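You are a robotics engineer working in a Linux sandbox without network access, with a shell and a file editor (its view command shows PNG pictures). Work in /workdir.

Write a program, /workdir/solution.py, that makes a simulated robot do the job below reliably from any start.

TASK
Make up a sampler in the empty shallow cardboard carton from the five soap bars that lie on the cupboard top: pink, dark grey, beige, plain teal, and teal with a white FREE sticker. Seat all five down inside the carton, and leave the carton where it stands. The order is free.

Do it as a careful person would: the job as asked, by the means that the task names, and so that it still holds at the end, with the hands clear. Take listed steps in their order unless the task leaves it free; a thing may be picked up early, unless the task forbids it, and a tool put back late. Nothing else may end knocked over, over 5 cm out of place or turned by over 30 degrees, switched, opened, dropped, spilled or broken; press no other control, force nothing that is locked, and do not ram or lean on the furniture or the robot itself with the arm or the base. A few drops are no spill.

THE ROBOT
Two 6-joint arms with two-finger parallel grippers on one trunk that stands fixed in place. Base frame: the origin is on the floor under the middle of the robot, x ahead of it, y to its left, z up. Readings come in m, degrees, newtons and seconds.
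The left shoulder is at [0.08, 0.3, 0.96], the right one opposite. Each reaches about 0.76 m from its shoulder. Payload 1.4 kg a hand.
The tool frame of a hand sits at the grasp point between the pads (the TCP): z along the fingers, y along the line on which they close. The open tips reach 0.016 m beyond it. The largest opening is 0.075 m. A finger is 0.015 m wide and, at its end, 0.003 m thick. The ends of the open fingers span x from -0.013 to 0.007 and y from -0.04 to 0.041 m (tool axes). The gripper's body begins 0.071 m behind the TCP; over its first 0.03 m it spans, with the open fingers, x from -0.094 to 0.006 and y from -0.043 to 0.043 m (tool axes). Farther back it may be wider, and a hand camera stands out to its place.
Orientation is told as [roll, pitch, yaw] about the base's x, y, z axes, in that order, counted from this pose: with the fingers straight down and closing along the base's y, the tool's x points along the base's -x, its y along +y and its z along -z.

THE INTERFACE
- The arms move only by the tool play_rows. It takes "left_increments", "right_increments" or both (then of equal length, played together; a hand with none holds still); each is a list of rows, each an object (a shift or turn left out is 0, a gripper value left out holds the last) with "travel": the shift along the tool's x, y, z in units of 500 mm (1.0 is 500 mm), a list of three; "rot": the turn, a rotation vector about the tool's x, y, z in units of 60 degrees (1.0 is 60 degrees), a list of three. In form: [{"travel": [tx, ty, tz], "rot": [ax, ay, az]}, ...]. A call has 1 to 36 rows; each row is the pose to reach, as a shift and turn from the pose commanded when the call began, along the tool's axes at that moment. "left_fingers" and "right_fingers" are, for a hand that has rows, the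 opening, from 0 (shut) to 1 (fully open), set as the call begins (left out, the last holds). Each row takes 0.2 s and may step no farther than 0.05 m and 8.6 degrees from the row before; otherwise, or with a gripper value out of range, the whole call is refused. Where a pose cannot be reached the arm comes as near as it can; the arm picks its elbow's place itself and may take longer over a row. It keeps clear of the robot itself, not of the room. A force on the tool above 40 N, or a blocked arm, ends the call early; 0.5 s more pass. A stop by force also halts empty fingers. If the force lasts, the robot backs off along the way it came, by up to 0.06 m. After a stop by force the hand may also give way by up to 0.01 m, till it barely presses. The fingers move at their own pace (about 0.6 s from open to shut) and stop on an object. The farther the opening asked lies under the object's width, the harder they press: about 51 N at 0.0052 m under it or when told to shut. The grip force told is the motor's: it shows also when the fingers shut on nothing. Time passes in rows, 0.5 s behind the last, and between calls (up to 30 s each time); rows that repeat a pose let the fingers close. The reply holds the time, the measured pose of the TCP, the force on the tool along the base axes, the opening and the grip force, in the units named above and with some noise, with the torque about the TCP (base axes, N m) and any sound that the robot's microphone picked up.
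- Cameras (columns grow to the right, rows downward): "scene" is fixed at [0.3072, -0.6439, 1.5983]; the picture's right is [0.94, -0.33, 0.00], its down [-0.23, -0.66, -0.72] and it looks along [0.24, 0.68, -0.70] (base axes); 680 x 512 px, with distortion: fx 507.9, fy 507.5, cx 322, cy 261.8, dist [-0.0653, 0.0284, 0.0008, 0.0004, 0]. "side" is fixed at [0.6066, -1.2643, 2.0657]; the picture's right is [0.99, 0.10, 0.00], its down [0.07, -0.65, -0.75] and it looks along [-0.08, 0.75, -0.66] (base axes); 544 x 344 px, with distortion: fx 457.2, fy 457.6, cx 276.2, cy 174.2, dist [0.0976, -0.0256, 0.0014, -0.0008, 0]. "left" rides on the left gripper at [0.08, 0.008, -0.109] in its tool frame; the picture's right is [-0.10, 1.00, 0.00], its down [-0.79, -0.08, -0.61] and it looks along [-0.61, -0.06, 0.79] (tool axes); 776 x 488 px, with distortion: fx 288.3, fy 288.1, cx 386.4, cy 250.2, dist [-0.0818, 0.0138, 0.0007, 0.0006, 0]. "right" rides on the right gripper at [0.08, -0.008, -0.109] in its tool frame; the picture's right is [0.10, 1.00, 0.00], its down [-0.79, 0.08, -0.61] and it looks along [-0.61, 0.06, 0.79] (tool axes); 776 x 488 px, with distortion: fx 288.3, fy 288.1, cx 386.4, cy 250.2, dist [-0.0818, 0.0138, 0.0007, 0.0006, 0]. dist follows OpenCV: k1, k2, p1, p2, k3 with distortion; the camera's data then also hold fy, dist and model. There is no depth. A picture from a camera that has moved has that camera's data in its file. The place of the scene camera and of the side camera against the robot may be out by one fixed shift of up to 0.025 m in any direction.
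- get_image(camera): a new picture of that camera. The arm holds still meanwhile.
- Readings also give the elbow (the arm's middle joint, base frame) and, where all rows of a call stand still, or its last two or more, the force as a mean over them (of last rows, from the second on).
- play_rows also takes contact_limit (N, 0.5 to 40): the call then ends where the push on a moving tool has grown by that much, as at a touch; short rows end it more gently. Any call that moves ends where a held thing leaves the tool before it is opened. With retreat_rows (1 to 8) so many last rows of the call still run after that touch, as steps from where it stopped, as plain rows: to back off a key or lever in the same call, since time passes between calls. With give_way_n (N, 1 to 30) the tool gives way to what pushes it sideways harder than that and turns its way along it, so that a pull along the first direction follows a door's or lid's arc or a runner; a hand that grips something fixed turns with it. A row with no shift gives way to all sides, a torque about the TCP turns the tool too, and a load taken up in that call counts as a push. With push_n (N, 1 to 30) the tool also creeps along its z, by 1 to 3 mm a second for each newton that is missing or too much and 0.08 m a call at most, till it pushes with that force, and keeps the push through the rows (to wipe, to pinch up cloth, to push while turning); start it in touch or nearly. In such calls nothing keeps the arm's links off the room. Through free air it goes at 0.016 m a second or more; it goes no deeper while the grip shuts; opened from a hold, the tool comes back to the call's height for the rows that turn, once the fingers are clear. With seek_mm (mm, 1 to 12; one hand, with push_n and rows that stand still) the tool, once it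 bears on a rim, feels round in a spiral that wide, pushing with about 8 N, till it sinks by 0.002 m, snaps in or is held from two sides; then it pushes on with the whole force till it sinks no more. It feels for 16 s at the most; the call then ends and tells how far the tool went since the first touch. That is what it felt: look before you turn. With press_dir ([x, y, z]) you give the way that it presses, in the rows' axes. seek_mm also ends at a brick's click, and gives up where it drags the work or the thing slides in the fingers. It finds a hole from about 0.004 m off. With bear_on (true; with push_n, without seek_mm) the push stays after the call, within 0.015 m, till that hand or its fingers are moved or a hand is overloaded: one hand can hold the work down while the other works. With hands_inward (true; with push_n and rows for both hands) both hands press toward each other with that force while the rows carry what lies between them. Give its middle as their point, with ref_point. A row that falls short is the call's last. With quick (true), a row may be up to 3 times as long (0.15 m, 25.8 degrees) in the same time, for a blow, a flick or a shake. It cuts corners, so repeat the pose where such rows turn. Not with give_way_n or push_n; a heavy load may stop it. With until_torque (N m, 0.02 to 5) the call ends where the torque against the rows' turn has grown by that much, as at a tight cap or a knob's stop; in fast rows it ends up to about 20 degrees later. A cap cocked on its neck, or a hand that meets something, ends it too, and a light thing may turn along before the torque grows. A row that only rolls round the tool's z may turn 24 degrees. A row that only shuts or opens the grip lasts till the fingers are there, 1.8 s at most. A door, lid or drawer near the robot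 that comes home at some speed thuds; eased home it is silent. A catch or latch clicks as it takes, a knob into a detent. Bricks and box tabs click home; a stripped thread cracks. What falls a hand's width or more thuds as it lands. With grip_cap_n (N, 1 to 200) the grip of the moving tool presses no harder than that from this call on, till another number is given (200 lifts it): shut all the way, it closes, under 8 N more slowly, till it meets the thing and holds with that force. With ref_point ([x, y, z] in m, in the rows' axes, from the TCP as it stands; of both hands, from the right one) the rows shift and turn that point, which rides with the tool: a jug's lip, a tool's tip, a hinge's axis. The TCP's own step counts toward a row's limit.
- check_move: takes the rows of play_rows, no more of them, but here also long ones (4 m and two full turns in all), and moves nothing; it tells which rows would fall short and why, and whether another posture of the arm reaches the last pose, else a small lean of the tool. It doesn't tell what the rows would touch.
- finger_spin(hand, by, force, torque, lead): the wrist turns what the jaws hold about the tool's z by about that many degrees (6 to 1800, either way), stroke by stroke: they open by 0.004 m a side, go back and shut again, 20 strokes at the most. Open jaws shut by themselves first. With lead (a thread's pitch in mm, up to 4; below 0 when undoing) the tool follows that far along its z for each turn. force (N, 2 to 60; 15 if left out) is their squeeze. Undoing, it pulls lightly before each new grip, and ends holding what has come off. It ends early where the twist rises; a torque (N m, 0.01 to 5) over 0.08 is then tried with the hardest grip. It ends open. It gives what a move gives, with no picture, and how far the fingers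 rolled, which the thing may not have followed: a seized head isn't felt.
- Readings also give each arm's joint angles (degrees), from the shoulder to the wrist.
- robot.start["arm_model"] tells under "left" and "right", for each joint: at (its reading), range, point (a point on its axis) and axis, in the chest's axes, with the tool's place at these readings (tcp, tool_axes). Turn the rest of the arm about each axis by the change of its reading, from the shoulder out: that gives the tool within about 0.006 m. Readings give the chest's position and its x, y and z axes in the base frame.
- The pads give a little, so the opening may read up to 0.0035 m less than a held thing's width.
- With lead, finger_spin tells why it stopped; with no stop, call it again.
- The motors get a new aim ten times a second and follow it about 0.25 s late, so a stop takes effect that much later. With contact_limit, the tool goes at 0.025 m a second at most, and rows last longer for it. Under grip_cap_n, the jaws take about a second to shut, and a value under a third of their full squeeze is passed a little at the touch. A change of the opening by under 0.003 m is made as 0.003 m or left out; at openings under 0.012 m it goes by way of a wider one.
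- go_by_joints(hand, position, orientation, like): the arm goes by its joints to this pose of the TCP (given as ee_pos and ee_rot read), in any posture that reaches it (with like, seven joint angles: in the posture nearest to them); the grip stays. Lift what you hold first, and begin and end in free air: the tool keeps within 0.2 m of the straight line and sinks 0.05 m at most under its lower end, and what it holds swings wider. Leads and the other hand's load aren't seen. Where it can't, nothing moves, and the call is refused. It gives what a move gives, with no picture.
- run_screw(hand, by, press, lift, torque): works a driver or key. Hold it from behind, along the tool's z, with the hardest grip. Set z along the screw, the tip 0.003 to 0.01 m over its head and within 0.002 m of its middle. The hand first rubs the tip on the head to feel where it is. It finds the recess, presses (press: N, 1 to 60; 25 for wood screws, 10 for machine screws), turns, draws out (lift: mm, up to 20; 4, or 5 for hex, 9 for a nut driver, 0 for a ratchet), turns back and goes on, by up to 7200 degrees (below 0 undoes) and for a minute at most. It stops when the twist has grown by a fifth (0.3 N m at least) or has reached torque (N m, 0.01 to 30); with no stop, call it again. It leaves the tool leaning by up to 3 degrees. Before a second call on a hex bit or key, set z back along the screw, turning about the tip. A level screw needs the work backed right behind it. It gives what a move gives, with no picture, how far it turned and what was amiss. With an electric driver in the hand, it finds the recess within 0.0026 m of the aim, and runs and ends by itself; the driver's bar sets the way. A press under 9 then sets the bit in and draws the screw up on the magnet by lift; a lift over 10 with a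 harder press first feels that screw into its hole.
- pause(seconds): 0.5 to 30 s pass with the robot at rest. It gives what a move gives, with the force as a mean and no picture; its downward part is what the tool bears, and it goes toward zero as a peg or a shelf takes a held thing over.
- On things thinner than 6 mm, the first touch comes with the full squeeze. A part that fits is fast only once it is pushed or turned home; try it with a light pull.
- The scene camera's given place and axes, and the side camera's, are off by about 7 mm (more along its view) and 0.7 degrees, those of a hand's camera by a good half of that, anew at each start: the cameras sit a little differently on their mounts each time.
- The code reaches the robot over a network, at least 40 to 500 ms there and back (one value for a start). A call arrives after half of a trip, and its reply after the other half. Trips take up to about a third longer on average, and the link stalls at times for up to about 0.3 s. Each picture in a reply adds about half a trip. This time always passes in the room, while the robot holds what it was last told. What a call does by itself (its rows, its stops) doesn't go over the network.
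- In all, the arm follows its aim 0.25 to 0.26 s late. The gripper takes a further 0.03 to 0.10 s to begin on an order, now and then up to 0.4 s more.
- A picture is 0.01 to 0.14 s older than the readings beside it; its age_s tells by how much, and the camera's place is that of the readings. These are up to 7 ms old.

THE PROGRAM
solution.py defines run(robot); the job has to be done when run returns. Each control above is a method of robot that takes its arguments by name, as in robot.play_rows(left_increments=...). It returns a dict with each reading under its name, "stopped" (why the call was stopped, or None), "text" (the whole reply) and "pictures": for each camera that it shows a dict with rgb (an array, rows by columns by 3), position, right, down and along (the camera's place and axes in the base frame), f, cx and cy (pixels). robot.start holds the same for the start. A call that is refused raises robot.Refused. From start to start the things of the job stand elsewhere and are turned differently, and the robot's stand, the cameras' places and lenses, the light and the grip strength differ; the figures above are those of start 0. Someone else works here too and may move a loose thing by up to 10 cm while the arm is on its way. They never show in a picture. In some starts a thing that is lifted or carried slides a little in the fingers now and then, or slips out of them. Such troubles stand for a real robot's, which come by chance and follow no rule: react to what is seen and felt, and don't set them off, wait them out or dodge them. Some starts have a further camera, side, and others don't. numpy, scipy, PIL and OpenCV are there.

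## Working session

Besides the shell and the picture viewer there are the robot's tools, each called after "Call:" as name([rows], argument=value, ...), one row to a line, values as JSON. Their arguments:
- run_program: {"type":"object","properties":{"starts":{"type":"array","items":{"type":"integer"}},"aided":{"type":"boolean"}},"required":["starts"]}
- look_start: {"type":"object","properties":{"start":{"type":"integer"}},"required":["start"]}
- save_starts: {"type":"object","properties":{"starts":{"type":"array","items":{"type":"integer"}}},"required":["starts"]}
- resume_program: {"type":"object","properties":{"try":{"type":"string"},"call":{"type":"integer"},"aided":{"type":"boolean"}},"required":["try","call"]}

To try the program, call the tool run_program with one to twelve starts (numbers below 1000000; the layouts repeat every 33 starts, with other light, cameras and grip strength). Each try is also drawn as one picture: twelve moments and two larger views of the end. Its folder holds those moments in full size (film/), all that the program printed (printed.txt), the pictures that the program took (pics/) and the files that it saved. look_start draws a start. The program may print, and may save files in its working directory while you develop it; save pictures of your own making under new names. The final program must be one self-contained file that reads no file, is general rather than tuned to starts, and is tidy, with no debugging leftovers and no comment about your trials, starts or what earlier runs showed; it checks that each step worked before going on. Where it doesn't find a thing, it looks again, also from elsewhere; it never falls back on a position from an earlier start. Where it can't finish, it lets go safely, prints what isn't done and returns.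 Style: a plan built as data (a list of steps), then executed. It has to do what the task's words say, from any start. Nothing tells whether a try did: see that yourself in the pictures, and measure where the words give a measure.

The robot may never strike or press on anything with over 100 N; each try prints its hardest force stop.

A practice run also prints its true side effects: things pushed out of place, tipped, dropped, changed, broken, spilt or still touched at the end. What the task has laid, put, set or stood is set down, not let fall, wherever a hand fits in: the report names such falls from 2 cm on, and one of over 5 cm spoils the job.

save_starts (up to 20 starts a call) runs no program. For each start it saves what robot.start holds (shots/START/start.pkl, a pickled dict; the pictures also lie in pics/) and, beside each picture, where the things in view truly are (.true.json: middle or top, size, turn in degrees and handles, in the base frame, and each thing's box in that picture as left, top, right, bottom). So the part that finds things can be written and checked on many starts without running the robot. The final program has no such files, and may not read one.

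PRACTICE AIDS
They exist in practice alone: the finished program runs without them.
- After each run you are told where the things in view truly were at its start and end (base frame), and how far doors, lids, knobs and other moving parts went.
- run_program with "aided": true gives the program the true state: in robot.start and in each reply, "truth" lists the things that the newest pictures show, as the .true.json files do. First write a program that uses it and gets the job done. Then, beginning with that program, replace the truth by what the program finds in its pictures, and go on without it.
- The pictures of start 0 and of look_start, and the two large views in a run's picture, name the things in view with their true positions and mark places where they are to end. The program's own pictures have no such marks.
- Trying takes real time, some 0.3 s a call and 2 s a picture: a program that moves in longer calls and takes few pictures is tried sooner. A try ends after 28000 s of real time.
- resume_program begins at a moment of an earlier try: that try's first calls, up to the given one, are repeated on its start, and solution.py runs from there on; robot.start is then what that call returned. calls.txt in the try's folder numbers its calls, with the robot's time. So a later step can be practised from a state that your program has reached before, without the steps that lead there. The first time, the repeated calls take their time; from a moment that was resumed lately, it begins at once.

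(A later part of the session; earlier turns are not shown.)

Call:
run_program(starts=[26,27,28,29,30,31,32], aided=false)

```text
start 26: the program ran to its end; ended at 369 s after 191 calls; force stops 0; side effects: none; picture: runs/035_start26/film.png
truly, at the start (base frame, m): soap bar middle [0.606, 0.198, 0.87], turned 113.0 degrees; soap carton middle [0.562, 0.015, 0.891], turned 169.0 degrees; soap bar middle [0.598, -0.349, 0.87], turned -133.0 degrees; soap bar middle [0.465, 0.328, 0.87], turned -11.0 degrees; soap bar middle [0.666, 0.331, 0.87], turned -23.0 degrees; stickered soap bar middle [0.442, -0.296, 0.87], turned -58.0 degrees; right cupboard door middle [0.381, -0.424, 0.67], turned to 0.0 degrees (shut 0.0, open 108.0); left cupboard door middle [0.381, 0.124, 0.67], turned to 0.0 degrees (shut 0.0, open 108.0); kitchen scale tare button middle [0.464, -0.565, 0.879], slid to -0.0 (shut 0.0, open 0.002); kitchen scale middle [0.55, -0.51, 0.869], turned -90.0 degrees; rubber stamp middle [0.752, -0.35, 0.899], turned -90.0 degrees
truly, at the end (base frame, m): soap bar middle [0.585, 0.008, 0.874], turned 79.0 degrees; soap carton middle [0.562, 0.015, 0.891], turned 169.0 degrees; soap bar middle [0.509, 0.028, 0.895], turned -102.0 degrees; soap bar middle [0.505, 0.021, 0.874], turned -103.0 degrees; soap bar middle [0.621, 0.02, 0.895], turned -11.0 degrees; stickered soap bar middle [0.654, 0.011, 0.874], turned 76.0 degrees; kitchen scale tare button middle [0.464, -0.565, 0.879], slid to -0.0 (shut 0.0, open 0.002); kitchen scale middle [0.55, -0.51, 0.869], turned -90.0 degrees; right cupboard door middle [0.381, -0.424, 0.67], turned to 0.0 degrees (shut 0.0, open 108.0)
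truly, parts that move: right cupboard door turns from 0 (shut) to 108 (open) degrees: 0 at the start, 0 to 0 on the way, 0 at the end; left cupboard door turns from 0 (shut) to 108 (open) degrees: 0 at the start, 0 to 0 on the way, 0 at the end; kitchen scale tare button slides from 0 (shut) to 2 (open) mm: -0 at the start, -0 to -0 on the way, -0 at the end
All five bars are seated in the carton.

start 27: the program ran to its end; ended at 420 s after 206 calls; force stops 0; side effects: none; picture: runs/035_start27/film.png
truly, at the start (base frame, m): soap bar middle [0.582, 0.168, 0.87], turned 90.0 degrees; soap carton middle [0.537, -0.076, 0.891], turned 2.0 degrees; soap bar middle [0.623, -0.39, 0.87], turned 118.0 degrees; soap bar middle [0.503, 0.277, 0.87], turned 91.0 degrees; soap bar middle [0.672, 0.233, 0.87], turned 93.0 degrees; stickered soap bar middle [0.508, -0.248, 0.87], turned 142.0 degrees; right cupboard door middle [0.431, -0.474, 0.67], turned to 0.0 degrees (shut 0.0, open 108.0); left cupboard door middle [0.431, 0.074, 0.67], turned to 0.0 degrees (shut 0.0, open 108.0); kitchen scale middle [0.6, -0.56, 0.869], turned -90.0 degrees; kitchen scale tare button middle [0.514, -0.615, 0.879], slid to -0.0 (shut 0.0, open 0.002); rubber stamp middle [0.802, -0.4, 0.899], turned -90.0 degrees
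truly, at the end (base frame, m): soap bar middle [0.574, -0.077, 0.895], turned 121.0 degrees; soap carton middle [0.537, -0.076, 0.891], turned 2.0 degrees; soap bar middle [0.543, -0.069, 0.874], turned -89.0 degrees; soap bar middle [0.459, -0.075, 0.874], turned 92.0 degrees; soap bar middle [0.475, -0.078, 0.895], turned 107.0 degrees; stickered soap bar middle [0.623, -0.071, 0.874], turned -89.0 degrees; kitchen scale tare button middle [0.514, -0.615, 0.879], slid to -0.0 (shut 0.0, open 0.002); kitchen scale middle [0.6, -0.56, 0.869], turned -90.0 degrees
truly, parts that move: right cupboard door turns from 0 (shut) to 108 (open) degrees: 0 at the start, 0 to 0 on the way, 0 at the end; left cupboard door turns from 0 (shut) to 108 (open) degrees: 0 at the start, 0 to 0 on the way, 0 at the end; kitchen scale tare button slides from 0 (shut) to 2 (open) mm: -0 at the start, -0 to -0 on the way, -0 at the end
All five bars are seated in the carton.

start 28: the program ran to its end; ended at 375 s after 188 calls; force stops 0; side effects: none; picture: runs/035_start28/film.png
truly, at the start (base frame, m): soap bar middle [0.477, 0.227, 0.87], turned -35.0 degrees; soap carton middle [0.549, -0.046, 0.891], turned 178.0 degrees; soap bar middle [0.544, -0.34, 0.87], turned -155.0 degrees; soap bar middle [0.46, 0.354, 0.87], turned -151.0 degrees; soap bar middle [0.708, 0.263, 0.87], turned -27.0 degrees; stickered soap bar middle [0.49, -0.211, 0.87], turned 31.0 degrees; right cupboard door middle [0.381, -0.424, 0.67], turned to 0.0 degrees (shut 0.0, open 108.0); kitchen scale middle [0.55, -0.51, 0.869], turned -90.0 degrees; kitchen scale tare button middle [0.464, -0.565, 0.879], slid to -0.0 (shut 0.0, open 0.002); left cupboard door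 middle [0.381, 0.124, 0.67], turned to 0.0 degrees (shut 0.0, open 108.0); rubber stamp middle [0.752, -0.35, 0.899], turned -90.0 degrees
truly, at the end (base frame, m): soap bar middle [0.567, -0.054, 0.874], turned -90.0 degrees; soap carton middle [0.549, -0.046, 0.891], turned 178.0 degrees; soap bar middle [0.484, -0.044, 0.874], turned -92.0 degrees; soap bar middle [0.487, -0.046, 0.895], turned 103.0 degrees; soap bar middle [0.584, -0.045, 0.895], turned -61.0 degrees; stickered soap bar middle [0.633, -0.048, 0.874], turned 88.0 degrees; kitchen scale tare button middle [0.464, -0.565, 0.879], slid to -0.0 (shut 0.0, open 0.002); kitchen scale middle [0.55, -0.51, 0.869], turned -90.0 degrees; right cupboard door middle [0.381, -0.424, 0.67], turned to 0.0 degrees (shut 0.0, open 108.0)
truly, parts that move: right cupboard door turns from 0 (shut) to 108 (open) degrees: 0 at the start, 0 to 0 on the way, 0 at the end; kitchen scale tare button slides from 0 (shut) to 2 (open) mm: -0 at the start, -0 to -0 on the way, -0 at the end; left cupboard door turns from 0 (shut) to 108 (open) degrees: 0 at the start, 0 to 0 on the way, 0 at the end
All five bars are seated in the carton.

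start 29: the program ran to its end; ended at 379 s after 183 calls; force stops 0; side effects: none; picture: runs/035_start29/film.png
truly, at the start (base frame, m): soap bar middle [0.502, 0.213, 0.87], turned -29.0 degrees; soap carton middle [0.55, 0.01, 0.891], turned -90.0 degrees; soap bar middle [0.558, -0.346, 0.87], turned -106.0 degrees; soap bar middle [0.494, 0.349, 0.87], turned -153.0 degrees; soap bar middle [0.713, 0.128, 0.87], turned 16.0 degrees; stickered soap bar middle [0.493, -0.182, 0.87], turned 9.0 degrees; right cupboard door middle [0.431, -0.424, 0.67], turned to 0.0 degrees (shut 0.0, open 108.0); left cupboard door middle [0.431, 0.124, 0.67], turned to 0.0 degrees (shut 0.0, open 108.0); kitchen scale tare button middle [0.514, -0.565, 0.879], slid to -0.0 (shut 0.0, open 0.002); kitchen scale middle [0.6, -0.51, 0.869], turned -90.0 degrees; rubber stamp middle [0.802, -0.35, 0.899], turned -90.0 degrees
truly, at the end (base frame, m): soap bar middle [0.551, -0.076, 0.874], turned -1.0 degrees; soap carton middle [0.553, 0.01, 0.891], turned -89.0 degrees; soap bar middle [0.554, -0.052, 0.895], turned -164.0 degrees; soap bar middle [0.546, 0.091, 0.874], turned -179.0 degrees; soap bar middle [0.713, 0.128, 0.87], turned 16.0 degrees; stickered soap bar middle [0.572, 0.013, 0.874], turned 1.0 degrees; kitchen scale tare button middle [0.514, -0.565, 0.879], slid to -0.0 (shut 0.0, open 0.002); kitchen scale middle [0.6, -0.51, 0.869], turned -90.0 degrees
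truly, parts that move: right cupboard door turns from 0 (shut) to 108 (open) degrees: 0 at the start, 0 to 0 on the way, 0 at the end; left cupboard door turns from 0 (shut) to 108 (open) degrees: 0 at the start, 0 to 0 on the way, 0 at the end; kitchen scale tare button slides from 0 (shut) to 2 (open) mm: -0 at the start, -0 to -0 on the way, -0 at the end
Not seated in the carton: plain teal.

start 30: the program ran to its end; ended at 568 s after 306 calls; force stops 0; side effects: none; picture: runs/035_start30/film.png
truly, at the start (base frame, m): soap bar middle [0.491, 0.268, 0.87], turned 170.0 degrees; soap carton middle [0.63, 0.063, 0.891], turned 135.0 degrees; soap bar middle [0.591, -0.294, 0.87], turned 44.0 degrees; soap bar middle [0.524, 0.402, 0.87], turned 104.0 degrees; soap bar middle [0.703, 0.289, 0.87], turned -65.0 degrees; stickered soap bar middle [0.518, -0.146, 0.87], turned 167.0 degrees; right cupboard door middle [0.431, -0.374, 0.67], turned to 0.0 degrees (shut 0.0, open 108.0); kitchen scale tare button middle [0.514, -0.515, 0.879], slid to -0.0 (shut 0.0, open 0.002); kitchen scale middle [0.6, -0.46, 0.869], turned -90.0 degrees; rubber stamp middle [0.802, -0.3, 0.899], turned -90.0 degrees
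truly, at the end (base frame, m): soap bar middle [0.691, 0.0, 0.874], turned -140.0 degrees; soap carton middle [0.63, 0.063, 0.891], turned 135.0 degrees; soap bar middle [0.66, 0.039, 0.895], turned 14.0 degrees; soap bar middle [0.645, 0.05, 0.874], turned -136.0 degrees; soap bar middle [0.588, 0.105, 0.895], turned 15.0 degrees; stickered soap bar middle [0.596, 0.114, 0.874], turned -137.0 degrees; kitchen scale tare button middle [0.514, -0.515, 0.879], slid to -0.0 (shut 0.0, open 0.002); kitchen scale middle [0.6, -0.46, 0.869], turned -90.0 degrees
truly, parts that move: right cupboard door turns from 0 (shut) to 108 (open) degrees: 0 at the start, 0 to 0 on the way, 0 at the end; kitchen scale tare button slides from 0 (shut) to 2 (open) mm: -0 at the start, -0 to -0 on the way, -0 at the end; left cupboard door turns from 0 (shut) to 108 (open) degrees: 0 at the start, 0 to 0 on the way, 0 at the end
All five bars are seated in the carton.

start 31: the program ran to its end; ended at 436 s after 215 calls; force stops 0; side effects: none; picture: runs/035_start31/film.png
truly, at the start (base frame, m): soap bar middle [0.529, 0.159, 0.87], turned -5.0 degrees; soap carton middle [0.565, -0.044, 0.891], turned 90.0 degrees; soap bar middle [0.587, -0.366, 0.87], turned 12.0 degrees; soap bar middle [0.521, 0.263, 0.87], turned -157.0 degrees; soap bar middle [0.723, 0.079, 0.87], turned 113.0 degrees; stickered soap bar middle [0.53, -0.25, 0.87], turned 0.0 degrees; right cupboard door middle [0.431, -0.474, 0.67], turned to 0.0 degrees (shut 0.0, open 108.0); left cupboard door middle [0.431, 0.074, 0.67], turned to 0.0 degrees (shut 0.0, open 108.0); kitchen scale middle [0.6, -0.56, 0.869], turned -90.0 degrees; kitchen scale tare button middle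 [0.514, -0.615, 0.879], slid to -0.0 (shut 0.0, open 0.002); rubber stamp middle [0.802, -0.4, 0.899], turned -90.0 degrees
truly, at the end (base frame, m): soap bar middle [0.575, -0.04, 0.874], turned 0.0 degrees; soap carton middle [0.565, -0.044, 0.891], turned 90.0 degrees; soap bar middle [0.569, -0.121, 0.874], turned 1.0 degrees; soap bar middle [0.566, -0.01, 0.895], turned 150.0 degrees; soap bar middle [0.71, 0.072, 0.87], turned 129.0 degrees; stickered soap bar middle [0.576, 0.043, 0.874], turned 0.0 degrees; kitchen scale tare button middle [0.514, -0.615, 0.879], slid to -0.0 (shut 0.0, open 0.002); kitchen scale middle [0.6, -0.56, 0.869], turned -90.0 degrees
truly, parts that move: right cupboard door turns from 0 (shut) to 108 (open) degrees: 0 at the start, 0 to 0 on the way, 0 at the end; left cupboard door turns from 0 (shut) to 108 (open) degrees: 0 at the start, 0 to 0 on the way, 0 at the end; kitchen scale tare button slides from 0 (shut) to 2 (open) mm: -0 at the start, -0 to -0 on the way, -0 at the end
Not seated in the carton: plain teal.

start 32: the program ran to its end; ended at 429 s after 220 calls; force stops 0; side effects: none; picture: runs/035_start32/film.png
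truly, at the start (base frame, m): soap bar middle [0.482, 0.215, 0.87], turned -155.0 degrees; soap carton middle [0.508, -0.01, 0.891], turned 74.0 degrees; soap bar middle [0.453, -0.304, 0.87], turned 99.0 degrees; soap bar middle [0.493, 0.323, 0.87], turned 176.0 degrees; soap bar middle [0.629, 0.26, 0.87], turned -63.0 degrees; stickered soap bar middle [0.48, -0.2, 0.87], turned 0.0 degrees; right cupboard door middle [0.381, -0.424, 0.67], turned to 0.0 degrees (shut 0.0, open 108.0); kitchen scale middle [0.55, -0.51, 0.869], turned -90.0 degrees; kitchen scale tare button middle [0.464, -0.565, 0.879], slid to -0.0 (shut 0.0, open 0.002); left cupboard door middle [0.381, 0.124, 0.67], turned to 0.0 degrees (shut 0.0, open 108.0); rubber stamp middle [0.752, -0.35, 0.899], turned -90.0 degrees
truly, at the end (base frame, m): soap bar middle [0.507, 0.049, 0.895], turned 73.0 degrees; soap carton middle [0.508, -0.01, 0.891], turned 74.0 degrees; soap bar middle [0.494, -0.091, 0.874], turned 164.0 degrees; soap bar middle [0.539, 0.067, 0.874], turned 164.0 degrees; soap bar middle [0.514, -0.012, 0.874], turned -16.0 degrees; stickered soap bar middle [0.493, -0.071, 0.895], turned -31.0 degrees; kitchen scale tare button middle [0.464, -0.565, 0.879], slid to -0.0 (shut 0.0, open 0.002); kitchen scale middle [0.55, -0.51, 0.869], turned -90.0 degrees; right cupboard door middle [0.381, -0.424, 0.67], turned to 0.0 degrees (shut 0.0, open 108.0)
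truly, parts that move: right cupboard door turns from 0 (shut) to 108 (open) degrees: 0 at the start, 0 to 0 on the way, 0 at the end; kitchen scale tare button slides from 0 (shut) to 2 (open) mm: -0 at the start, -0 to -0 on the way, -0 at the end; left cupboard door turns from 0 (shut) to 108 (open) degrees: 0 at the start, 0 to 0 on the way, 0 at the end
Planning anew: the left arm was stopped: stopped in row 4 (left hand): the held thing left the tool; the commanded pose is now the measured one.
All five bars are seated in the carton.
```

View /workdir/runs/035_start29/film.png

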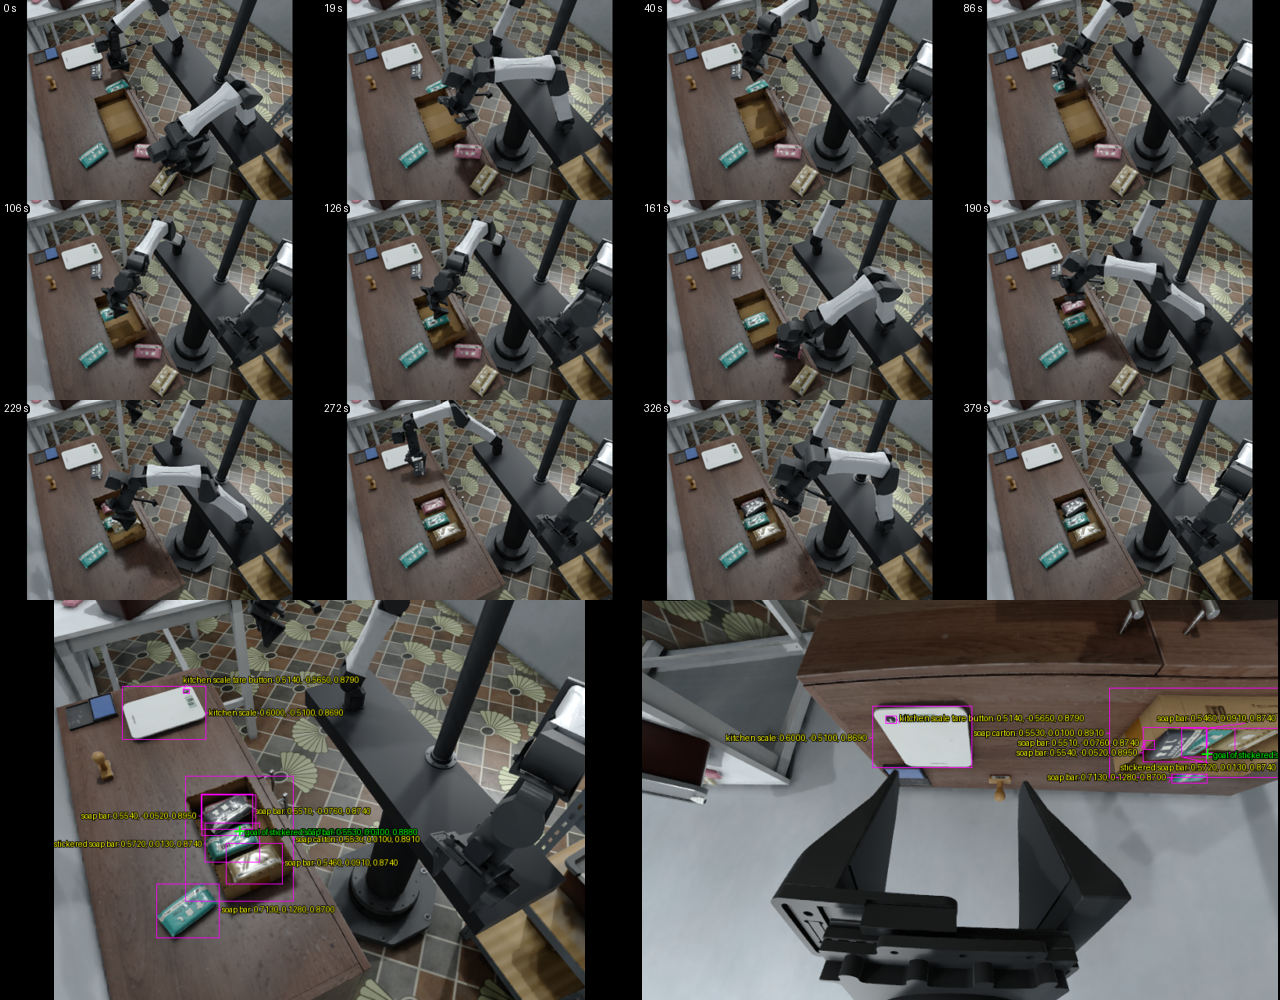

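View /workdir/runs/035_start31/film.png

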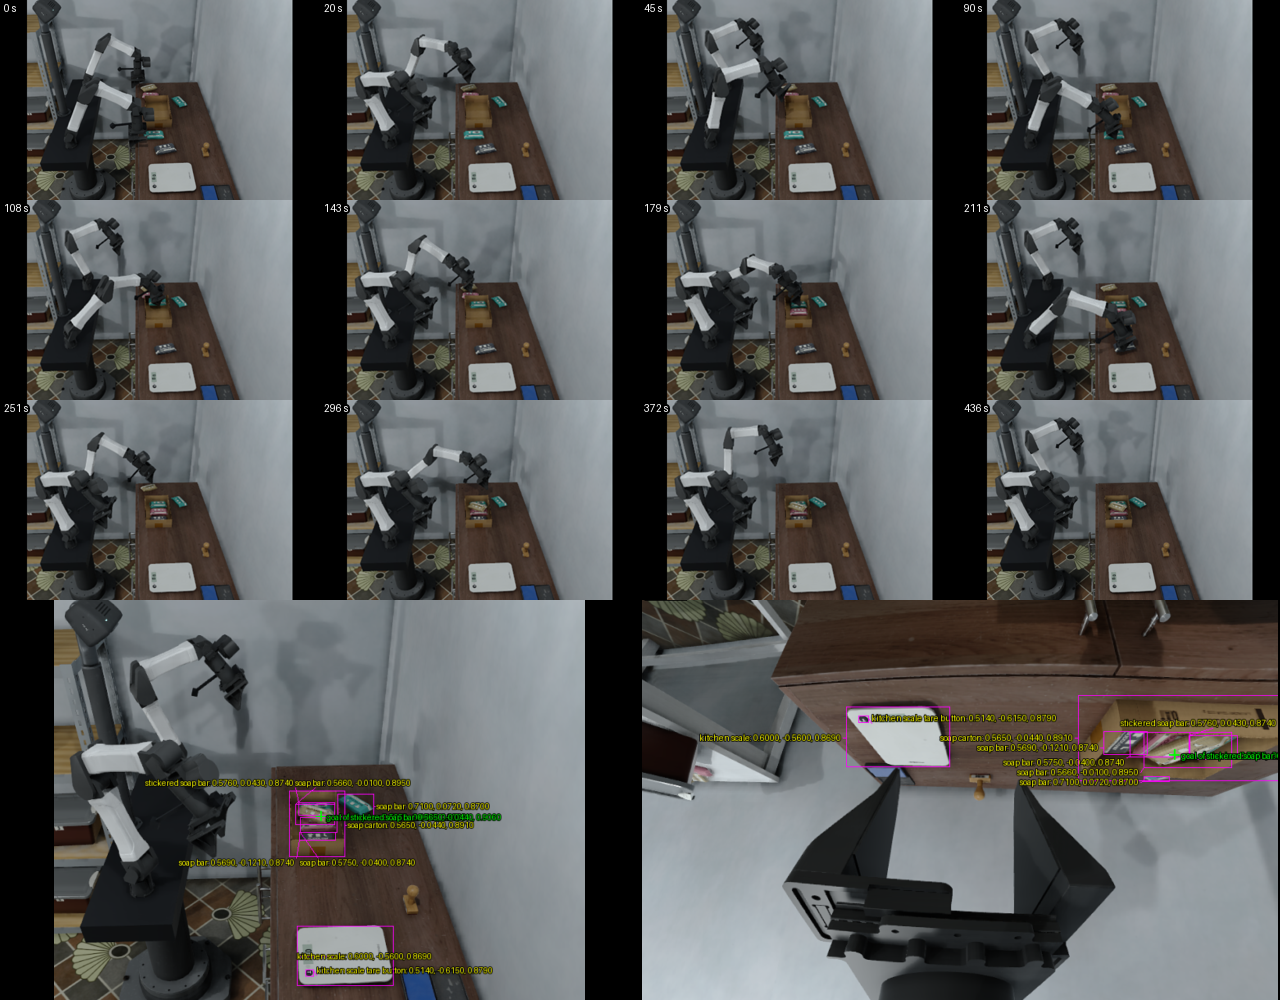

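```bash
cd /workdir && cat src/40_reach.py src/50_plan.py
```

```text
# ----------------------------------------------------------------------- reach and clearance

RELEASE = 0.067                               # opening at which a bar is let go
TIP_HEIGHT = 0.002                            # of the fingertips over a gripped bar's underside
# Boxes (least corner, greatest corner) round the hand's plate, motor, camera stalk and camera.
HAND_BOXES = (((-0.096, -0.046, -0.102), (0.008, 0.046, -0.071)),
              ((-0.080, -0.036, -0.210), (-0.008, 0.036, -0.102)),
              ((-0.008, -0.018, -0.148), (0.090, 0.018, -0.123)),
              ((0.073, -0.024, -0.136), (0.105, 0.024, -0.104)))


def box_edges(low, high):
    ends = lattice(*zip(low, high))
    return [(a, b) for a, b in itertools.combinations(ends, 2) if (a != b).sum() == 1]


@functools.lru_cache(maxsize=None)
def hand_points(width):
    """Points on the edges of the hand (tool frame)."""
    fingers = finger_points(width)
    edges = [pair for finger in fingers for a, b in zip(finger, finger[1:]) for pair in zip(a, b)]
    edges += [(piece[1], piece[3]) for finger in fingers for piece in finger[2:]]
    body = [edge for box in HAND_BOXES for edge in box_edges(*box)]
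    return np.vstack([fingers.reshape(-1, 3), along_edges(edges, 0.007)[0], along_edges(body, 0.012)[0],
                      *[lattice(*zip(*box)) for box in HAND_BOXES]])


BAR_POINTS = np.vstack([corners(BAR), along_edges([e for e in box_edges(-BAR, BAR) if e[0][2] == e[1][2]], 0.012)[0]])


def clearance(points, things, rise=3):
    """How far sets of points (..., n, 3) stay from things; height over them counts rise times."""
    least = np.full(points.shape[:-2], 0.05)
    for name, pose in things.items():
        half, local = half_of(name), put(inv(pose), points)
        beside = np.maximum(abs(local[..., 0]) - half[0], abs(local[..., 1]) - half[1])
        if name == "carton":
            beside = abs(beside + WALL / 2) - WALL / 2
        elif isinstance(name, Clutter):         # taken to be as tall as the carton
            half, beside = CARTON, name.distance(local)
        least = np.minimum(least, np.maximum(beside, rise * (local[..., 2] - half[2])).min(-1))
    return least


def lowest(poses, points):
    return (poses[..., 2, :3] @ points.T).min(-1) + poses[..., 2, 3]


def standing(poses, points, height):
    """The poses moved up or down until the lowest of the points is at that height."""
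    poses = poses.copy()
    poses[..., 2, 3] += height - lowest(poses, points)
    return poses


def squeeze(room, least, ample):
    """Cost of having little room: none from ample on, 1 at least, impossible below."""
    return np.where(room < least, np.inf, (np.maximum(ample - room, 0) / (ample - least)) ** 2)


def grip_pose(lean, offset):
    """The tool in the frame of a bar that it holds across its width, short of its middle."""
    pose = hand_pose((-offset, 0, 0), 0, np.radians(lean))
    return standing(pose, finger_points(2 * BAR[1]).reshape(-1, 3), TIP_HEIGHT - BAR[2])


GRIPS = [grip_pose(lean, offset) for lean in (0, 14, 26, 37, 46) for offset in (0, 0.018, 0.035)]
ENDS = rigid([(0, 0, 0), (0, 0, np.pi)])


# Least joint slack (radians), least and ample room (m), how much height counts as room, and by how much
# a finger may graze what lies beside a bar. A plan keeps something in hand for its execution.
Margins = namedtuple("Margins", "slack least ample rise graze", defaults=(0.01, 3, 0))
ROOMY, TIGHT, DOING = Margins(0.02, 0.003), Margins(0.005, 0.0015), Margins(-0.01, 0.0005)
WEDGING, WEDGED = TIGHT._replace(graze=0.002), DOING._replace(graze=0.0025)
# A tool pose, the pose over it from which it is reached, and what that costs.
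Option = namedtuple("Option", "cost tool over")


def hover(arm, tools, lifts, slack):
    """The poses lifted so, and drawn back towards the shoulder as far as the reach demands."""
    inward = arm.foot - tools[..., :3, 3]
    inward *= (1, 1, 0) / np.linalg.norm(inward[..., :2], axis=-1, keepdims=True)
    overs, short = tools.copy(), np.ones(len(tools), bool)
    for back in (0, 0.008, 0.016, 0.028, 0.045):
        overs[short, :3, 3] = (tools[:, :3, 3] + back * inward + lifts)[short]
        short[short] = arm.slack(overs[short]) < slack
    return overs, ~short


def rate(arm, tools, points, things, margins, ceiling=RIM, upward=UP):
    """The options of bringing the points, which ride with the tool, from over the ceiling down to each pose."""
    slack, least, ample, rise, _ = margins
    cost, overs = 0.6 * squeeze(arm.slack(tools), slack, 0.2), tools.copy()
    room, live = np.full(len(tools), -1.0), np.flatnonzero(np.isfinite(cost))
    if len(live):
        heights = tools[live, 2, :3] @ points.T + tools[live, 2, 3:]
        points = points[heights.min(0) < max(ceiling + 0.003 + ample / rise, heights.min(1).max() + 0.001)]
        room[live] = clearance(put(tools[live], points), things, rise)
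        live = live[room[live] >= least]
    if len(live):
        lifts = np.outer(np.maximum(ceiling + 0.014 - lowest(tools[live], points), 0.01), upward / upward[2])
        overs[live], reached = hover(arm, tools[live], lifts, slack)
        room[live[~reached]] = -1
        way = (overs - tools)[:, :3, 3]
        aslant = live[way[live, :2].any(1)]
        for share in (0.2, 0.4, 0.6, 0.8):
            passing = put(tools[aslant], points) + share * way[aslant, None]
            room[aslant] = np.minimum(room[aslant], clearance(passing, things))
    return Option(cost + 2 * squeeze(room, least, ample), tools, overs)


def cheapest(options, extra=0):
    cost = options.cost + extra
    return Option(*(column[cost.argmin()] for column in options._replace(cost=cost)))


def top_of(name, pose):
    return put(pose, corners(half_of(name)))[:, 2].max()


def above(things, height):
    """The things that stand up over this height."""
    return {name: pose for name, pose in things.items() if top_of(name, pose) > height + 0.008}


# Ways to set the open fingers round a bar (turn, roll, shift sideways, shift up, cost): squarely, as their
# closing may turn it a little; or with one finger close along it, to get that into a narrow gap.
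SQUARELY = np.array([(turn, 0, 0, 0, 3 * abs(turn)) for turn in np.radians([0, -7, 7])])
NARROWLY = np.array([(0, roll, side * (OPEN / 2 - BAR[1] - BAR[2] * abs(roll) - play), up, 0.005 / play + 3 * abs(roll))
                     for roll in np.radians([0, -5, 5, -9, 9])
                     for side, play, up in lattice((-1, 1), (0.002, 0.0035), (0, 0.006))])


def pick_option(arm, grip, bar, things, margins):
    """The best way to take a bar with this grip."""
    if bar[2, 2] < 0.55:
        return Option(np.inf, None, None)
    turn, roll, aside, up, awkward = np.tile(np.vstack([SQUARELY, NARROWLY]) if margins.graze else SQUARELY, (2, 1)).T
    ends, pivot = np.repeat(ENDS, len(turn) // 2, axis=0), rigid(shift=(grip[0, 3], 0, 0))
    bars = bar @ ends @ pivot @ rigid(np.outer(turn, UP)) @ inv(pivot)
    askew = rigid(np.outer(roll, (1, 0, 0)), np.outer(aside, (0, 1, 0))) @ grip
    hand, ground = hand_points(OPEN - 2 * margins.graze), max(lowest(bar, BAR_POINTS), TOP)
    things = above(things, ground)
    shallower = np.maximum(ground + TIP_HEIGHT - lowest(bars @ askew, hand), up) / bar[2, 2]
    tools = bars @ rigid(shift=np.outer(shallower, UP)) @ askew
    options = rate(arm, tools, hand, things, margins, max(top_of("bar", bar), RIM), bar[:3, 2])
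    room = clearance(put(bars, BAR_POINTS), things)
    jostling = squeeze(room if lies_flat(bar) else room - room[0], -0.004, 0)
    insecure = squeeze(-shallower, -0.009, -0.002) + 10 * abs(grip[0, 3])
    return cheapest(options, awkward + jostling + insecure)


# Ways to hold a bar askew while setting it down: pitch (far end up) and roll, in degrees.
SLANTS = [(pitch, roll) for pitch in (0, 7, -7) for roll in (0, 7, -7, 14, -14, 20, -20)
          if abs(pitch) + abs(roll) <= 21]
FINE_SLANTS = lattice(np.arange(-9, 11, 3), np.arange(-21, 22, 3.5))


def place_options(arm, grip, slots, things, margins, slants=SLANTS):
    """For each slot of one level, the best way to set down a bar that is held with this grip."""
    hand = hand_points(RELEASE)
    points, body = np.vstack([hand, put(inv(grip), BAR_POINTS)]), hand[hand[:, 2] < -0.05]
    things = above(things, slots[0, 2, 3] - BAR[2])
    best = Option(np.full(len(slots), np.inf), slots.copy(), slots.copy())
    for end, (pitch, roll) in itertools.product(ENDS, np.radians(slants)):
        tool = standing(rigid((roll, 0, 0)) @ rigid((0, -pitch, 0)) @ grip, points, 0.0012 - BAR[2])
        fall = (tool @ inv(grip))[2, 3]
        if min(0.018 - fall, lowest(tool, body) + BAR[2] - 0.003) > 1.2 * margins.least:
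            options = rate(arm, slots @ (end @ tool), points, things, margins)
            options.cost[:] += 70 * (fall - 0.0012)
            better = options.cost < best.cost
            for kept, new in zip(best, options):
                kept[better] = new[better]
    return best


# A stroke of the shut fingers: the spot (from the bar's middle), its travel, and whether they
# drag the bar by its top instead of pushing its side.
Stroke = namedtuple("Stroke", "spot travel drag")
# Attitudes of the shut hand for a stroke: heading against the arm's own, lean, roll (degrees).
ATTITUDES = np.radians(lattice(range(-60, 61, 8), (0, 15, 25, 30, *range(35, 60, 3)), range(-102, 103, 12)))


def attitudes_at(arm, point, roll_limit=np.pi):
    """Poses of the hand at a point that are not far out of reach."""
    heading, lean, roll = ATTITUDES[abs(ATTITUDES[:, 2]) < roll_limit].T
    poses = hand_pose(point, heading + bearing(arm, point), lean) @ rigid(np.outer(roll, UP))
    return poses[arm.slack(poses) > -0.3]


def touching(arm, bar, spot):
    """Poses of the shut hand at a spot on a bar's side, how clumsy each is, and the way off the spot."""
    points, ground = hand_points(0.0), bar[2, 3] - BAR[2]
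    tips, body = points[points[:, 2] > -0.05], points[points[:, 2] <= -0.05]
    spot = spot @ bar[:3, :3]
    axis = np.argmax(abs(spot) / BAR)
    outward, sideways = bar[:3, axis] * np.sign(spot[axis]), bar[:3, 1 - axis]
    contact = bar[:3, 3] + BAR[axis] * outward + spot[1 - axis] * sideways
    attitudes = attitudes_at(arm, contact)
    tools = np.concatenate([standing(attitudes, tips, ground + height) for height in (0.0065, 0.009)])
    placed = put(tools, tips) - contact
    depth = np.where(placed[..., 2] < BAR[2] + 0.001, -placed @ outward, -np.inf)
    leading = depth > depth.max(1, keepdims=True) - 0.003
    beside = (placed @ sideways * leading).sum(1) / leading.sum(1)
    tools[:, :3, 3] += np.outer(depth.max(1), outward) - np.outer(beside, sideways)
    clumsy = (60 * (lowest(tools, tips) - ground) + squeeze(lowest(tools, body) - ground, 0.006, 0.015)
              + 2 * np.maximum(tools[:, :3, 2] @ outward, 0) + abs(tools[:, :3, 2] @ sideways)
              + squeeze(clearance(put(tools, body), {"bar": bar}), 0.003, 0.01))
    return tools[np.isfinite(clumsy)], clumsy[np.isfinite(clumsy)], outward


def pressing(arm, bar, spot):
    """The same for a spot on a bar's top, where the pads hold only if the hand is hardly rolled."""
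    points, contact = hand_points(0.0), bar[:3, 3] + spot
    tools = attitudes_at(arm, contact, 0.5)
    placed = put(tools, points[points[:, 2] > 0.01])
    tools[:, :3, 3] += contact - placed[np.arange(len(tools)), placed[..., 2].argmin(1)]
    clumsy = (squeeze(lowest(tools, points[points[:, 2] <= -0.05]) - TOP, 0.018, 0.035)
              + 2 * abs(tools[:, 2, 1]) + np.linalg.norm(tools[:, :2, 2], axis=1))
    return tools[np.isfinite(clumsy)], clumsy[np.isfinite(clumsy)], UP / 2


def stroke_options(arm, bar, stroke, things, margins):
    """The best way to make a stroke, as the options of its beginning and its end; the hand may turn between them."""
    def rated(tools):
        wider = Margins(margins.slack, 2 * margins.least + 0.002, 0.022, 1)
        return rate(arm, tools, hand_points(0.0), things, wider, max(top_of("bar", bar), RIM))

    tools, clumsy, outward = (pressing if stroke.drag else touching)(arm, bar, stroke.spot)
    if not len(tools):
        return [Option(np.inf, None, None)] * 2
    begins = rated(shifted(tools, 0.006 * outward))
    ends = rated(shifted(tools, stroke.travel)) if np.isfinite(begins.cost).any() else begins
    some = np.argsort(begins.cost + clumsy)[:150]
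    turns = np.arccos(np.clip((np.einsum("aij,bij->ab", tools[some, :3, :3], tools[:, :3, :3]) - 1) / 2, -1, 1))
    costs = (begins.cost + clumsy)[some, None] / 2 + (ends.cost + clumsy) / 2 + turns + 3 * turns**2
    best, first, last = np.inf, 0, 0
    for row, end in zip(*np.unravel_index(np.argsort(costs, axis=None)[:60], costs.shape)):
        if costs[row, end] < best:
            between = rated(blend(begins.tool[some[row]], ends.tool[end], np.arange(1, 6) / 6))
            best, first, last = min((best, first, last), (costs[row, end] + between.cost.max(), some[row], end))
    return Option(best, begins.tool[first], begins.over[first]), Option(best, ends.tool[last], ends.over[last])


def bearing(arm, point):
    return np.arctan2(point[..., 1] - arm.foot[1], point[..., 0] - arm.foot[0])


def vantages(arm, point):
    """Tool poses from which the hand's camera has the point in open view, from three sides."""
    for heading in bearing(arm, point) + np.radians([0, 30, -30]):
        for distance, slant in lattice((0.26, 0.31, 0.36, 0.42), np.radians(np.arange(22, 63, 8))):
            ray = np.array([np.sin(slant) * np.cos(heading), np.sin(slant) * np.sin(heading), -np.cos(slant)])
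            pose = hand_pose((0, 0, 0), heading, slant - np.radians(17))
            pose = shifted(pose, point - distance * ray - (pose @ arm.mount)[:3, 3])
            if arm.slack(pose) > 0.05 and lowest(pose, hand_points(OPEN)) > RIM + 0.025:
                yield pose
                break


# ---------------------------------------------------------------------------------- planning

# action is "carry" (how: the grip) or "shove" (how: the stroke); goal is in the carton's frame.
Step = namedtuple("Step", "action name arm how goal")
RELAY, DRAW = 2.5, 6.0                        # costs of setting a bar down on the way, and of shoving it
EASE = 1.5, 2.0                               # cost up to which setting down is easy, by layer
INSIDE = CARTON[:2] - WALL


def level_of(carton, pose):
    """The layer (0 or 1) in which a bar lies flat inside the carton, else None."""
    local = put(inv(carton) @ pose, corners(BAR))
    if (abs(local[:, :2]) < CARTON[:2] + 0.003).all() and local[:, 2].max() < CARTON[2] - 0.005:
        return int(local[:, 2].mean() + CARTON[2] > WALL + 2 * BAR[2]) if lies_flat(pose) else None


def slot_grid(level, yaws, spacing):
    """Poses in which a bar could lie in one layer, in the carton's frame."""
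    slots = []
    for yaw in np.radians(yaws):
        play = INSIDE - 0.004 - abs(flat(0, 0, 0, yaw)[:2, :2]) @ BAR[:2]
        if play.min() >= 0:
< truncated lines 286-352 >
...      self.arms, self.ground, self.failures = world.arms, world.ground, failures
        self.things, self.slipped, self.margins = world.flattened(), dict(slipped), ROOMY
        self.carton = self.things["carton"]
        self.away = self.carton[:3, 0] * np.sign(self.carton[:2, 0] @ self.carton[:2, 3])

    def plan(self):
        """The steps as far as they can be foreseen, which is up to the first shove."""
        plan = []
        while len(plan) < 12 and all(step.action == "carry" for step in plan):
            steps = self.clear_up() or self.next_steps()
            if not steps:
                break
            for step in steps:
                self.things[step.name] = self.carton @ step.goal
                self.slipped.pop(step.name, None)
            plan += steps
        return plan

    def bars(self, level):
        return [name for name in NAMES if name in self.things and level_of(self.carton, self.things[name]) == level]

    def loose(self):
        """The bars that lie flat on the top."""
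        return [name for name in self.bars(None)
                if lies_flat(self.things[name]) and not in_carton(self.carton, self.things[name])]

    def without(self, *names):
        return {name: pose for name, pose in self.things.items() if name not in names}

    def clear_up(self):
        """Lay a bar that has fallen into the carton, or leans anywhere, back on the top; or else dislodge it."""
        fallen = {name for name, tries in self.slipped.items() if tries < 5 and name in self.things}
        strays = fallen.union(self.bars(None)).difference(self.loose(), self.bars(0) if self.bars(1) else ())
        for name in sorted(strays, key=lambda name: -self.things[name][2, 3]):
            ways = [functools.partial(self.lay_aside, name, margins) for margins in (ROOMY, TIGHT, WEDGING)]
            ways.insert(3 - self.slipped.get(name, 0) % 2, functools.partial(self.dislodge, name))
            steps = next(filter(None, (way() for way in ways)), None)
            if steps:
                return steps
        return None

    def lay_aside(self, name, margins):
        self.margins = margins
        spots, resting = self.spots(self.without(name))
        costs = self.picking(name)[..., None] + resting
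        best = costs.min((0, 1)).argmin()
        return [self.carry(name, costs[..., best], spots[best])] if np.isfinite(costs.min()) else None

    def next_steps(self):
        """Fill the layer at ease if that can be; else by feeding bars in and pushing them on; else anyhow."""
        level, loose = int(len(self.bars(0)) >= 3), self.loose()
        slots, count = SLOTS[level], min(len(loose), 2 if level else 3 - len(self.bars(0)))
        inlet = slots[(abs(slots[:, 0, 0]) < 0.01) & (abs(slots[:, 1, 3]) < 0.008)
                      & (abs(self.depth(self.carton @ slots) + 0.025) < 0.03)]
        for self.margins in (ROOMY, TIGHT):
            picking, draw = {name: self.picking(name) for name in loose}, functools.cache(self.draw)
            fill = functools.partial(self.fill, picking, draw)
            feed = functools.partial(fill, level, inlet, 1, lure=30)
            if any(np.isfinite(costs.min()) for costs in picking.values()):
                steps = (fill(level, slots, count, EASE[level]) or self.push(level) or feed(EASE[level])
                         or fill(level, slots, count) or feed())
            else:
                steps = next(filter(None, map(draw, loose)), None)
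            if steps or not loose:
                return steps
        return fill(level, slots, 1) or fill(1 - level, SLOTS[1 - level], 1)

    def depth(self, poses):
        """How far along the carton the poses lie, counted from its middle and away from the robot."""
        return (poses - self.carton)[..., :3, 3] @ self.away

    def each_grip(self, cost):
        return np.array([[cost(arm, grip) for grip in GRIPS] for arm in self.arms])

    def failed(self, arm, grip):
        return [step for step in self.failures if step.arm is arm and step.how is grip]

    def picking(self, name):
        """What it costs to take the bar, by arm and grip."""
        def cost(arm, grip):
            setback = sum(step.name == name for step in self.failed(arm, grip))
            return pick_option(arm, grip, self.things[name], self.without(name), self.margins).cost + setback
        return self.each_grip(cost)

    def placing(self, poses, things, slants=SLANTS):
        """What it costs to set a bar down, by arm, grip and pose."""
        def cost(arm, grip):
            setback = sum(np.linalg.norm((self.carton @ step.goal - poses)[:, :3, 3], axis=1) < 0.015
                          for step in self.failed(arm, grip))
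            return place_options(arm, grip, poses, things, self.margins, slants).cost + 0.7 * setback
        return self.each_grip(cost)

    def wobbliness(self, level, slots):
        """Cost of lying insecurely on the layer below."""
        if level and len(slots):
            return squeeze(footing(slots, [self.things[name] for name in self.bars(0)]), 0.012, 0.024)
        return np.zeros(len(slots))

    def fill(self, picking, draw, level, slots, count, limit=np.inf, lure=0):
        """Choose count slots of a layer (with lure, far ones) and bars for them; gives the steps for the first."""
        loose, slots = list(picking), self.carton @ slots
        if self.bars(level):
            slots = slots[finger_room(slots, np.array([self.things[n] for n in self.bars(level)])).min(1) > 0.006]
        wobbly = self.wobbliness(level, slots)
        slots, wobbly = slots[np.isfinite(wobbly)], wobbly[np.isfinite(wobbly)]
        if not len(slots):
            return None
        fixed, costs = self.without(*loose), []
        placing = self.placing(slots, fixed) + wobbly
        usable = placing.min((0, 1)) < limit
        slots, placing = slots[usable], (placing - lure * self.depth(slots))[..., usable]
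        for name in loose:
            picks = picking[name][..., None]
            if np.isinf(picks.min()):           # to be drawn to the arm of its side, and best left till last
                own = np.array([[[arm.side * self.things[name][1, 3] >= 0]] for arm in self.arms])
                picks = np.where(own, DRAW + 10 * slots[:, 0, 3], np.inf)
            costs.append(np.minimum((picks + placing).min((0, 1)), picks.min((0, 1)) + RELAY + placing.min((0, 1))))
        for pairs in best_sets(np.array(costs), 2.5 * squeeze(finger_room(slots, slots), 0.010, 0.020), count)[:60:4]:
            bars, chosen = zip(*sorted(pairs, key=lambda pair: -slots[pair[1], 0, 3]))
            name, chosen = loose[bars[0]], slots[list(chosen)]
            if all(self.placing(chosen[[k]], {**fixed, **dict(enumerate(chosen[:k]))}).min() < limit + 0.5
                   for k in range(1, count)):
                steps = draw(name) if np.isinf(picking[name].min()) else self.move(name, picking[name], chosen[0])
                if steps:
                    return steps
        return None

    def carry(self, name, costs, pose):
        """The step that carries a bar to a pose with the cheapest arm and grip."""
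        arm, grip = np.unravel_index(costs.argmin(), costs.shape)
        return Step("carry", name, self.arms[arm], GRIPS[grip], inv(self.carton) @ pose)

    def move(self, name, picking, slot):
        """Carry a bar to its slot, if need be by way of a spot where it can be taken afresh."""
        others = self.without(name)
        placing = self.placing(slot[None], others)[..., 0]
        direct = picking + placing
        if direct.min() > picking.min() + RELAY + placing.min():
            spots, resting = self.spots(others)
            first, second = picking[..., None] + resting, placing[..., None] + resting
            total = first.min((0, 1)) + second.min((0, 1))
            if total.min() < direct.min():
                best = (total + np.linalg.norm(spots[:, :3, 3] - self.things[name][:3, 3], axis=1)).argmin()
                return [self.carry(name, first[..., best], spots[best]), self.carry(name, second[..., best], slot)]
        return [self.carry(name, direct, slot)] if np.isfinite(direct.min()) else None

    def spots(self, things):
        """Free places on the top, and what it costs to set a bar down there or take it up, by arm and grip."""
        grid = lattice(np.arange(0.3, 0.72, 0.03), np.arange(-0.4, 0.41, 0.04), np.radians(range(0, 180, 20)))
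        spots = rigid(np.outer(grid[:, 2], UP), grid * (1, 1, 0) + (TOP + BAR[2]) * UP)
        unsafe = squeeze(self.footprint_room(spots, things), 0.015, 0.016) + squeeze(self.on_ground(spots), 0.03, 0.031)
        keep = np.argsort(unsafe)[:max(np.isfinite(unsafe).sum(), 1)]
        return spots[keep], self.placing(spots[keep], things, [(0, 0)]) + unsafe[keep]

    def on_ground(self, poses):
        """How far the poses lie within the part of the top that things have been seen standing on."""
        return np.array([cv2.pointPolygonTest(self.ground, tuple(pose[:2, 3]), True) for pose in poses])

    def footprint_room(self, poses, things):
        room = clearance(put(poses, BAR_POINTS), things)
        return np.where([in_carton(self.carton, pose) for pose in poses], -1, room)

    def draw(self, name):
        """Shove a bar that cannot be taken towards where it can."""
        def remoteness(poses):
            turns = abs((yaw_of(poses)[:, None] - yaw_of(spots) + np.pi / 2) % np.pi - np.pi / 2)
            ways = np.linalg.norm(poses[:, None, :2, 3] - spots[:, :2, 3], axis=2) + 0.04 * turns
            return (3 + resting.min((0, 1)) / 2 + 30 * ways).min(1)

        bar, others = self.things[name], self.without(name)
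        spots, resting = self.spots(others)
        far_out = (-0.05, 0.05) * (self.margins is TIGHT)
        strokes = pushes_on(bar, (-0.04, -0.02, 0, 0.02, 0.04, *far_out), (-30, 0, 30), (0.03, 0.06, 0.09))
        ways = slides(bar, strokes, 0.064)
        ends = ways[:, :, -1].reshape(-1, 4, 4)
        room = self.footprint_room(ways.reshape(-1, 4, 4), others).reshape(len(ways), -1).min(1)
        room -= min(self.footprint_room(bar[None], others)[0] - 0.008, 0)
        costs = np.minimum(self.placing(ends, others, [(0, 0)]).min((0, 1)), remoteness(ends)).reshape(-1, 3).mean(1)
        costs[costs > remoteness(bar[None]) - 0.3] = np.inf
        costs += 2 * squeeze(room, 0.001, 0.015) + squeeze(self.on_ground(ways[:, 1, -1]), 0.005, 0.03)
        costs += [2 * max(0.9 - squareness(bar, stroke, end), 0) for stroke, end in zip(strokes, ways[:, 1, -1])]
        return self.shove(name, strokes, ways[:, 1, -1], 2 * costs, others)

    def dislodge(self, name):
        """Drag a fallen bar that cannot be taken to where it has most room to lie flat."""
        bar, others = self.things[name], self.without(name)
        strokes, inside = drags_on(bar, (-0.025, 0, 0.025), [0.045]), in_carton(self.carton, bar)
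        share, height = (0.25, bar[2, 3]) if lies_flat(bar) else (0.7, FLOOR + 3 * BAR[2] if inside else TOP + BAR[2])
        ends = np.array([flat(*(bar[:3, 3] + share * stroke.travel)[:2], height, yaw_of(bar)) for stroke in strokes])
        room = clearance(put(ends, BAR_POINTS), above(others, height - BAR[2]))
        if inside:
            room = np.minimum(room, (INSIDE - abs(put(inv(self.carton) @ ends, corners(BAR))[..., :2])).min((1, 2)))
        costs = 300 * (room.max() - room) + squeeze(self.on_ground(ends), -0.02, 0.02)
        return self.shove(name, strokes, ends, np.where(room < room.max() - 0.01, np.inf, costs), others)

    def span(self, poses):
        """Where bars begin and end along the carton, and how much room they leave to its sides."""
        points = put(poses, corners(BAR)) - self.carton[:3, 3]
        depths = points @ self.away
        return depths.min(-1), depths.max(-1), INSIDE[1] - abs(points @ self.carton[:3, 1]).max(-1)

    def row(self, level):
        """The bars of a layer, nearest first."""
        return sorted(self.bars(level), key=lambda name: self.span(self.things[name])[0])

    def push(self, level):
        """Push the bars of a layer on along the carton, so that the next has room within reach."""
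        row = self.row(level)
        if not row or self.bars(level + 1):
            return None
        (rear, *rears), (_, *fronts), (beside, *_) = self.span(np.array([self.things[name] for name in row]))
        bar, lengths = self.things[row[0]], (0.012, 0.02, 0.03, 0.04)
        strokes = pushes_on(bar, np.arange(-0.036, 0.037, 0.003), (-15, 0, 15), lengths)
        ways = slides(bar, strokes, 0.02)
        behind, ahead, aside = self.span(ways[:, :, -1])
        room = INSIDE[0] - ahead.max(1) - (sum(fronts) - sum(rears))
        gain = behind.mean(1) - rear
        costs = (squeeze(gain, 0.006, 0.008) - 80 * gain + squeeze(room, 0.002, 0.008)
                 + squeeze(aside.min(1) - min(beside - 0.004, 0), 0.002, 0.012))
        costs[np.isfinite(costs)] += self.wobbliness(level, ways[np.isfinite(costs), 1, -1])
        by_length = costs.reshape(-1, len(lengths))
        by_length[by_length > by_length.min(0)] = np.inf
        return self.shove(row[0], strokes, ways[:, 1, -1], costs, self.without(*row))

    def shove(self, name, strokes, ends, costs, things):
        """The step for the stroke whose outcome and making cost least together."""
        best, steps = np.inf, None
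        for at, arm in itertools.product(np.argsort(costs), self.arms):
            if costs[at] + 1 < best:
                failed = sum(step.action == "shove" and step.name == name and step.arm is arm
                             and step.how.drag == strokes[at].drag for step in self.failures)
                making = stroke_options(arm, self.things[name], strokes[at], things, self.margins)[0].cost + failed
                if costs[at] + making < best:
                    best = costs[at] + making
                    steps = [Step("shove", name, arm, strokes[at], inv(self.carton) @ ends[at])]
        return steps


def best_sets(costs, crowding, count):
    """Cheap ways to pair up to three bars with as many slots, best first; costs is by bar and slot."""
    sets = []
    for first, added in enumerate(costs.min(0, initial=np.inf) + crowding):
        free = np.flatnonzero(np.isfinite(added))
        totals = (np.zeros(()), added[free], added[free, None] + added[free] + crowding[np.ix_(free, free)])[count - 1]
        if np.isfinite(totals).any():
            sets.append(sorted([first, *free[list(np.unravel_index(totals.argmin(), totals.shape))]]))
    ways = [(costs[bars, slots].sum() + sum(crowding[pair] for pair in itertools.combinations(slots, 2)), bars, slots)
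            for slots in set(map(tuple, sets)) for bars in itertools.permutations(range(len(costs)), count)]
    cheapest_of = {slots: bars for _, bars, slots in sorted(ways, reverse=True)}
    return [list(zip(bars, slots)) for cost, bars, slots in sorted(ways)
            if cheapest_of[slots] == bars and cost < np.inf]
```

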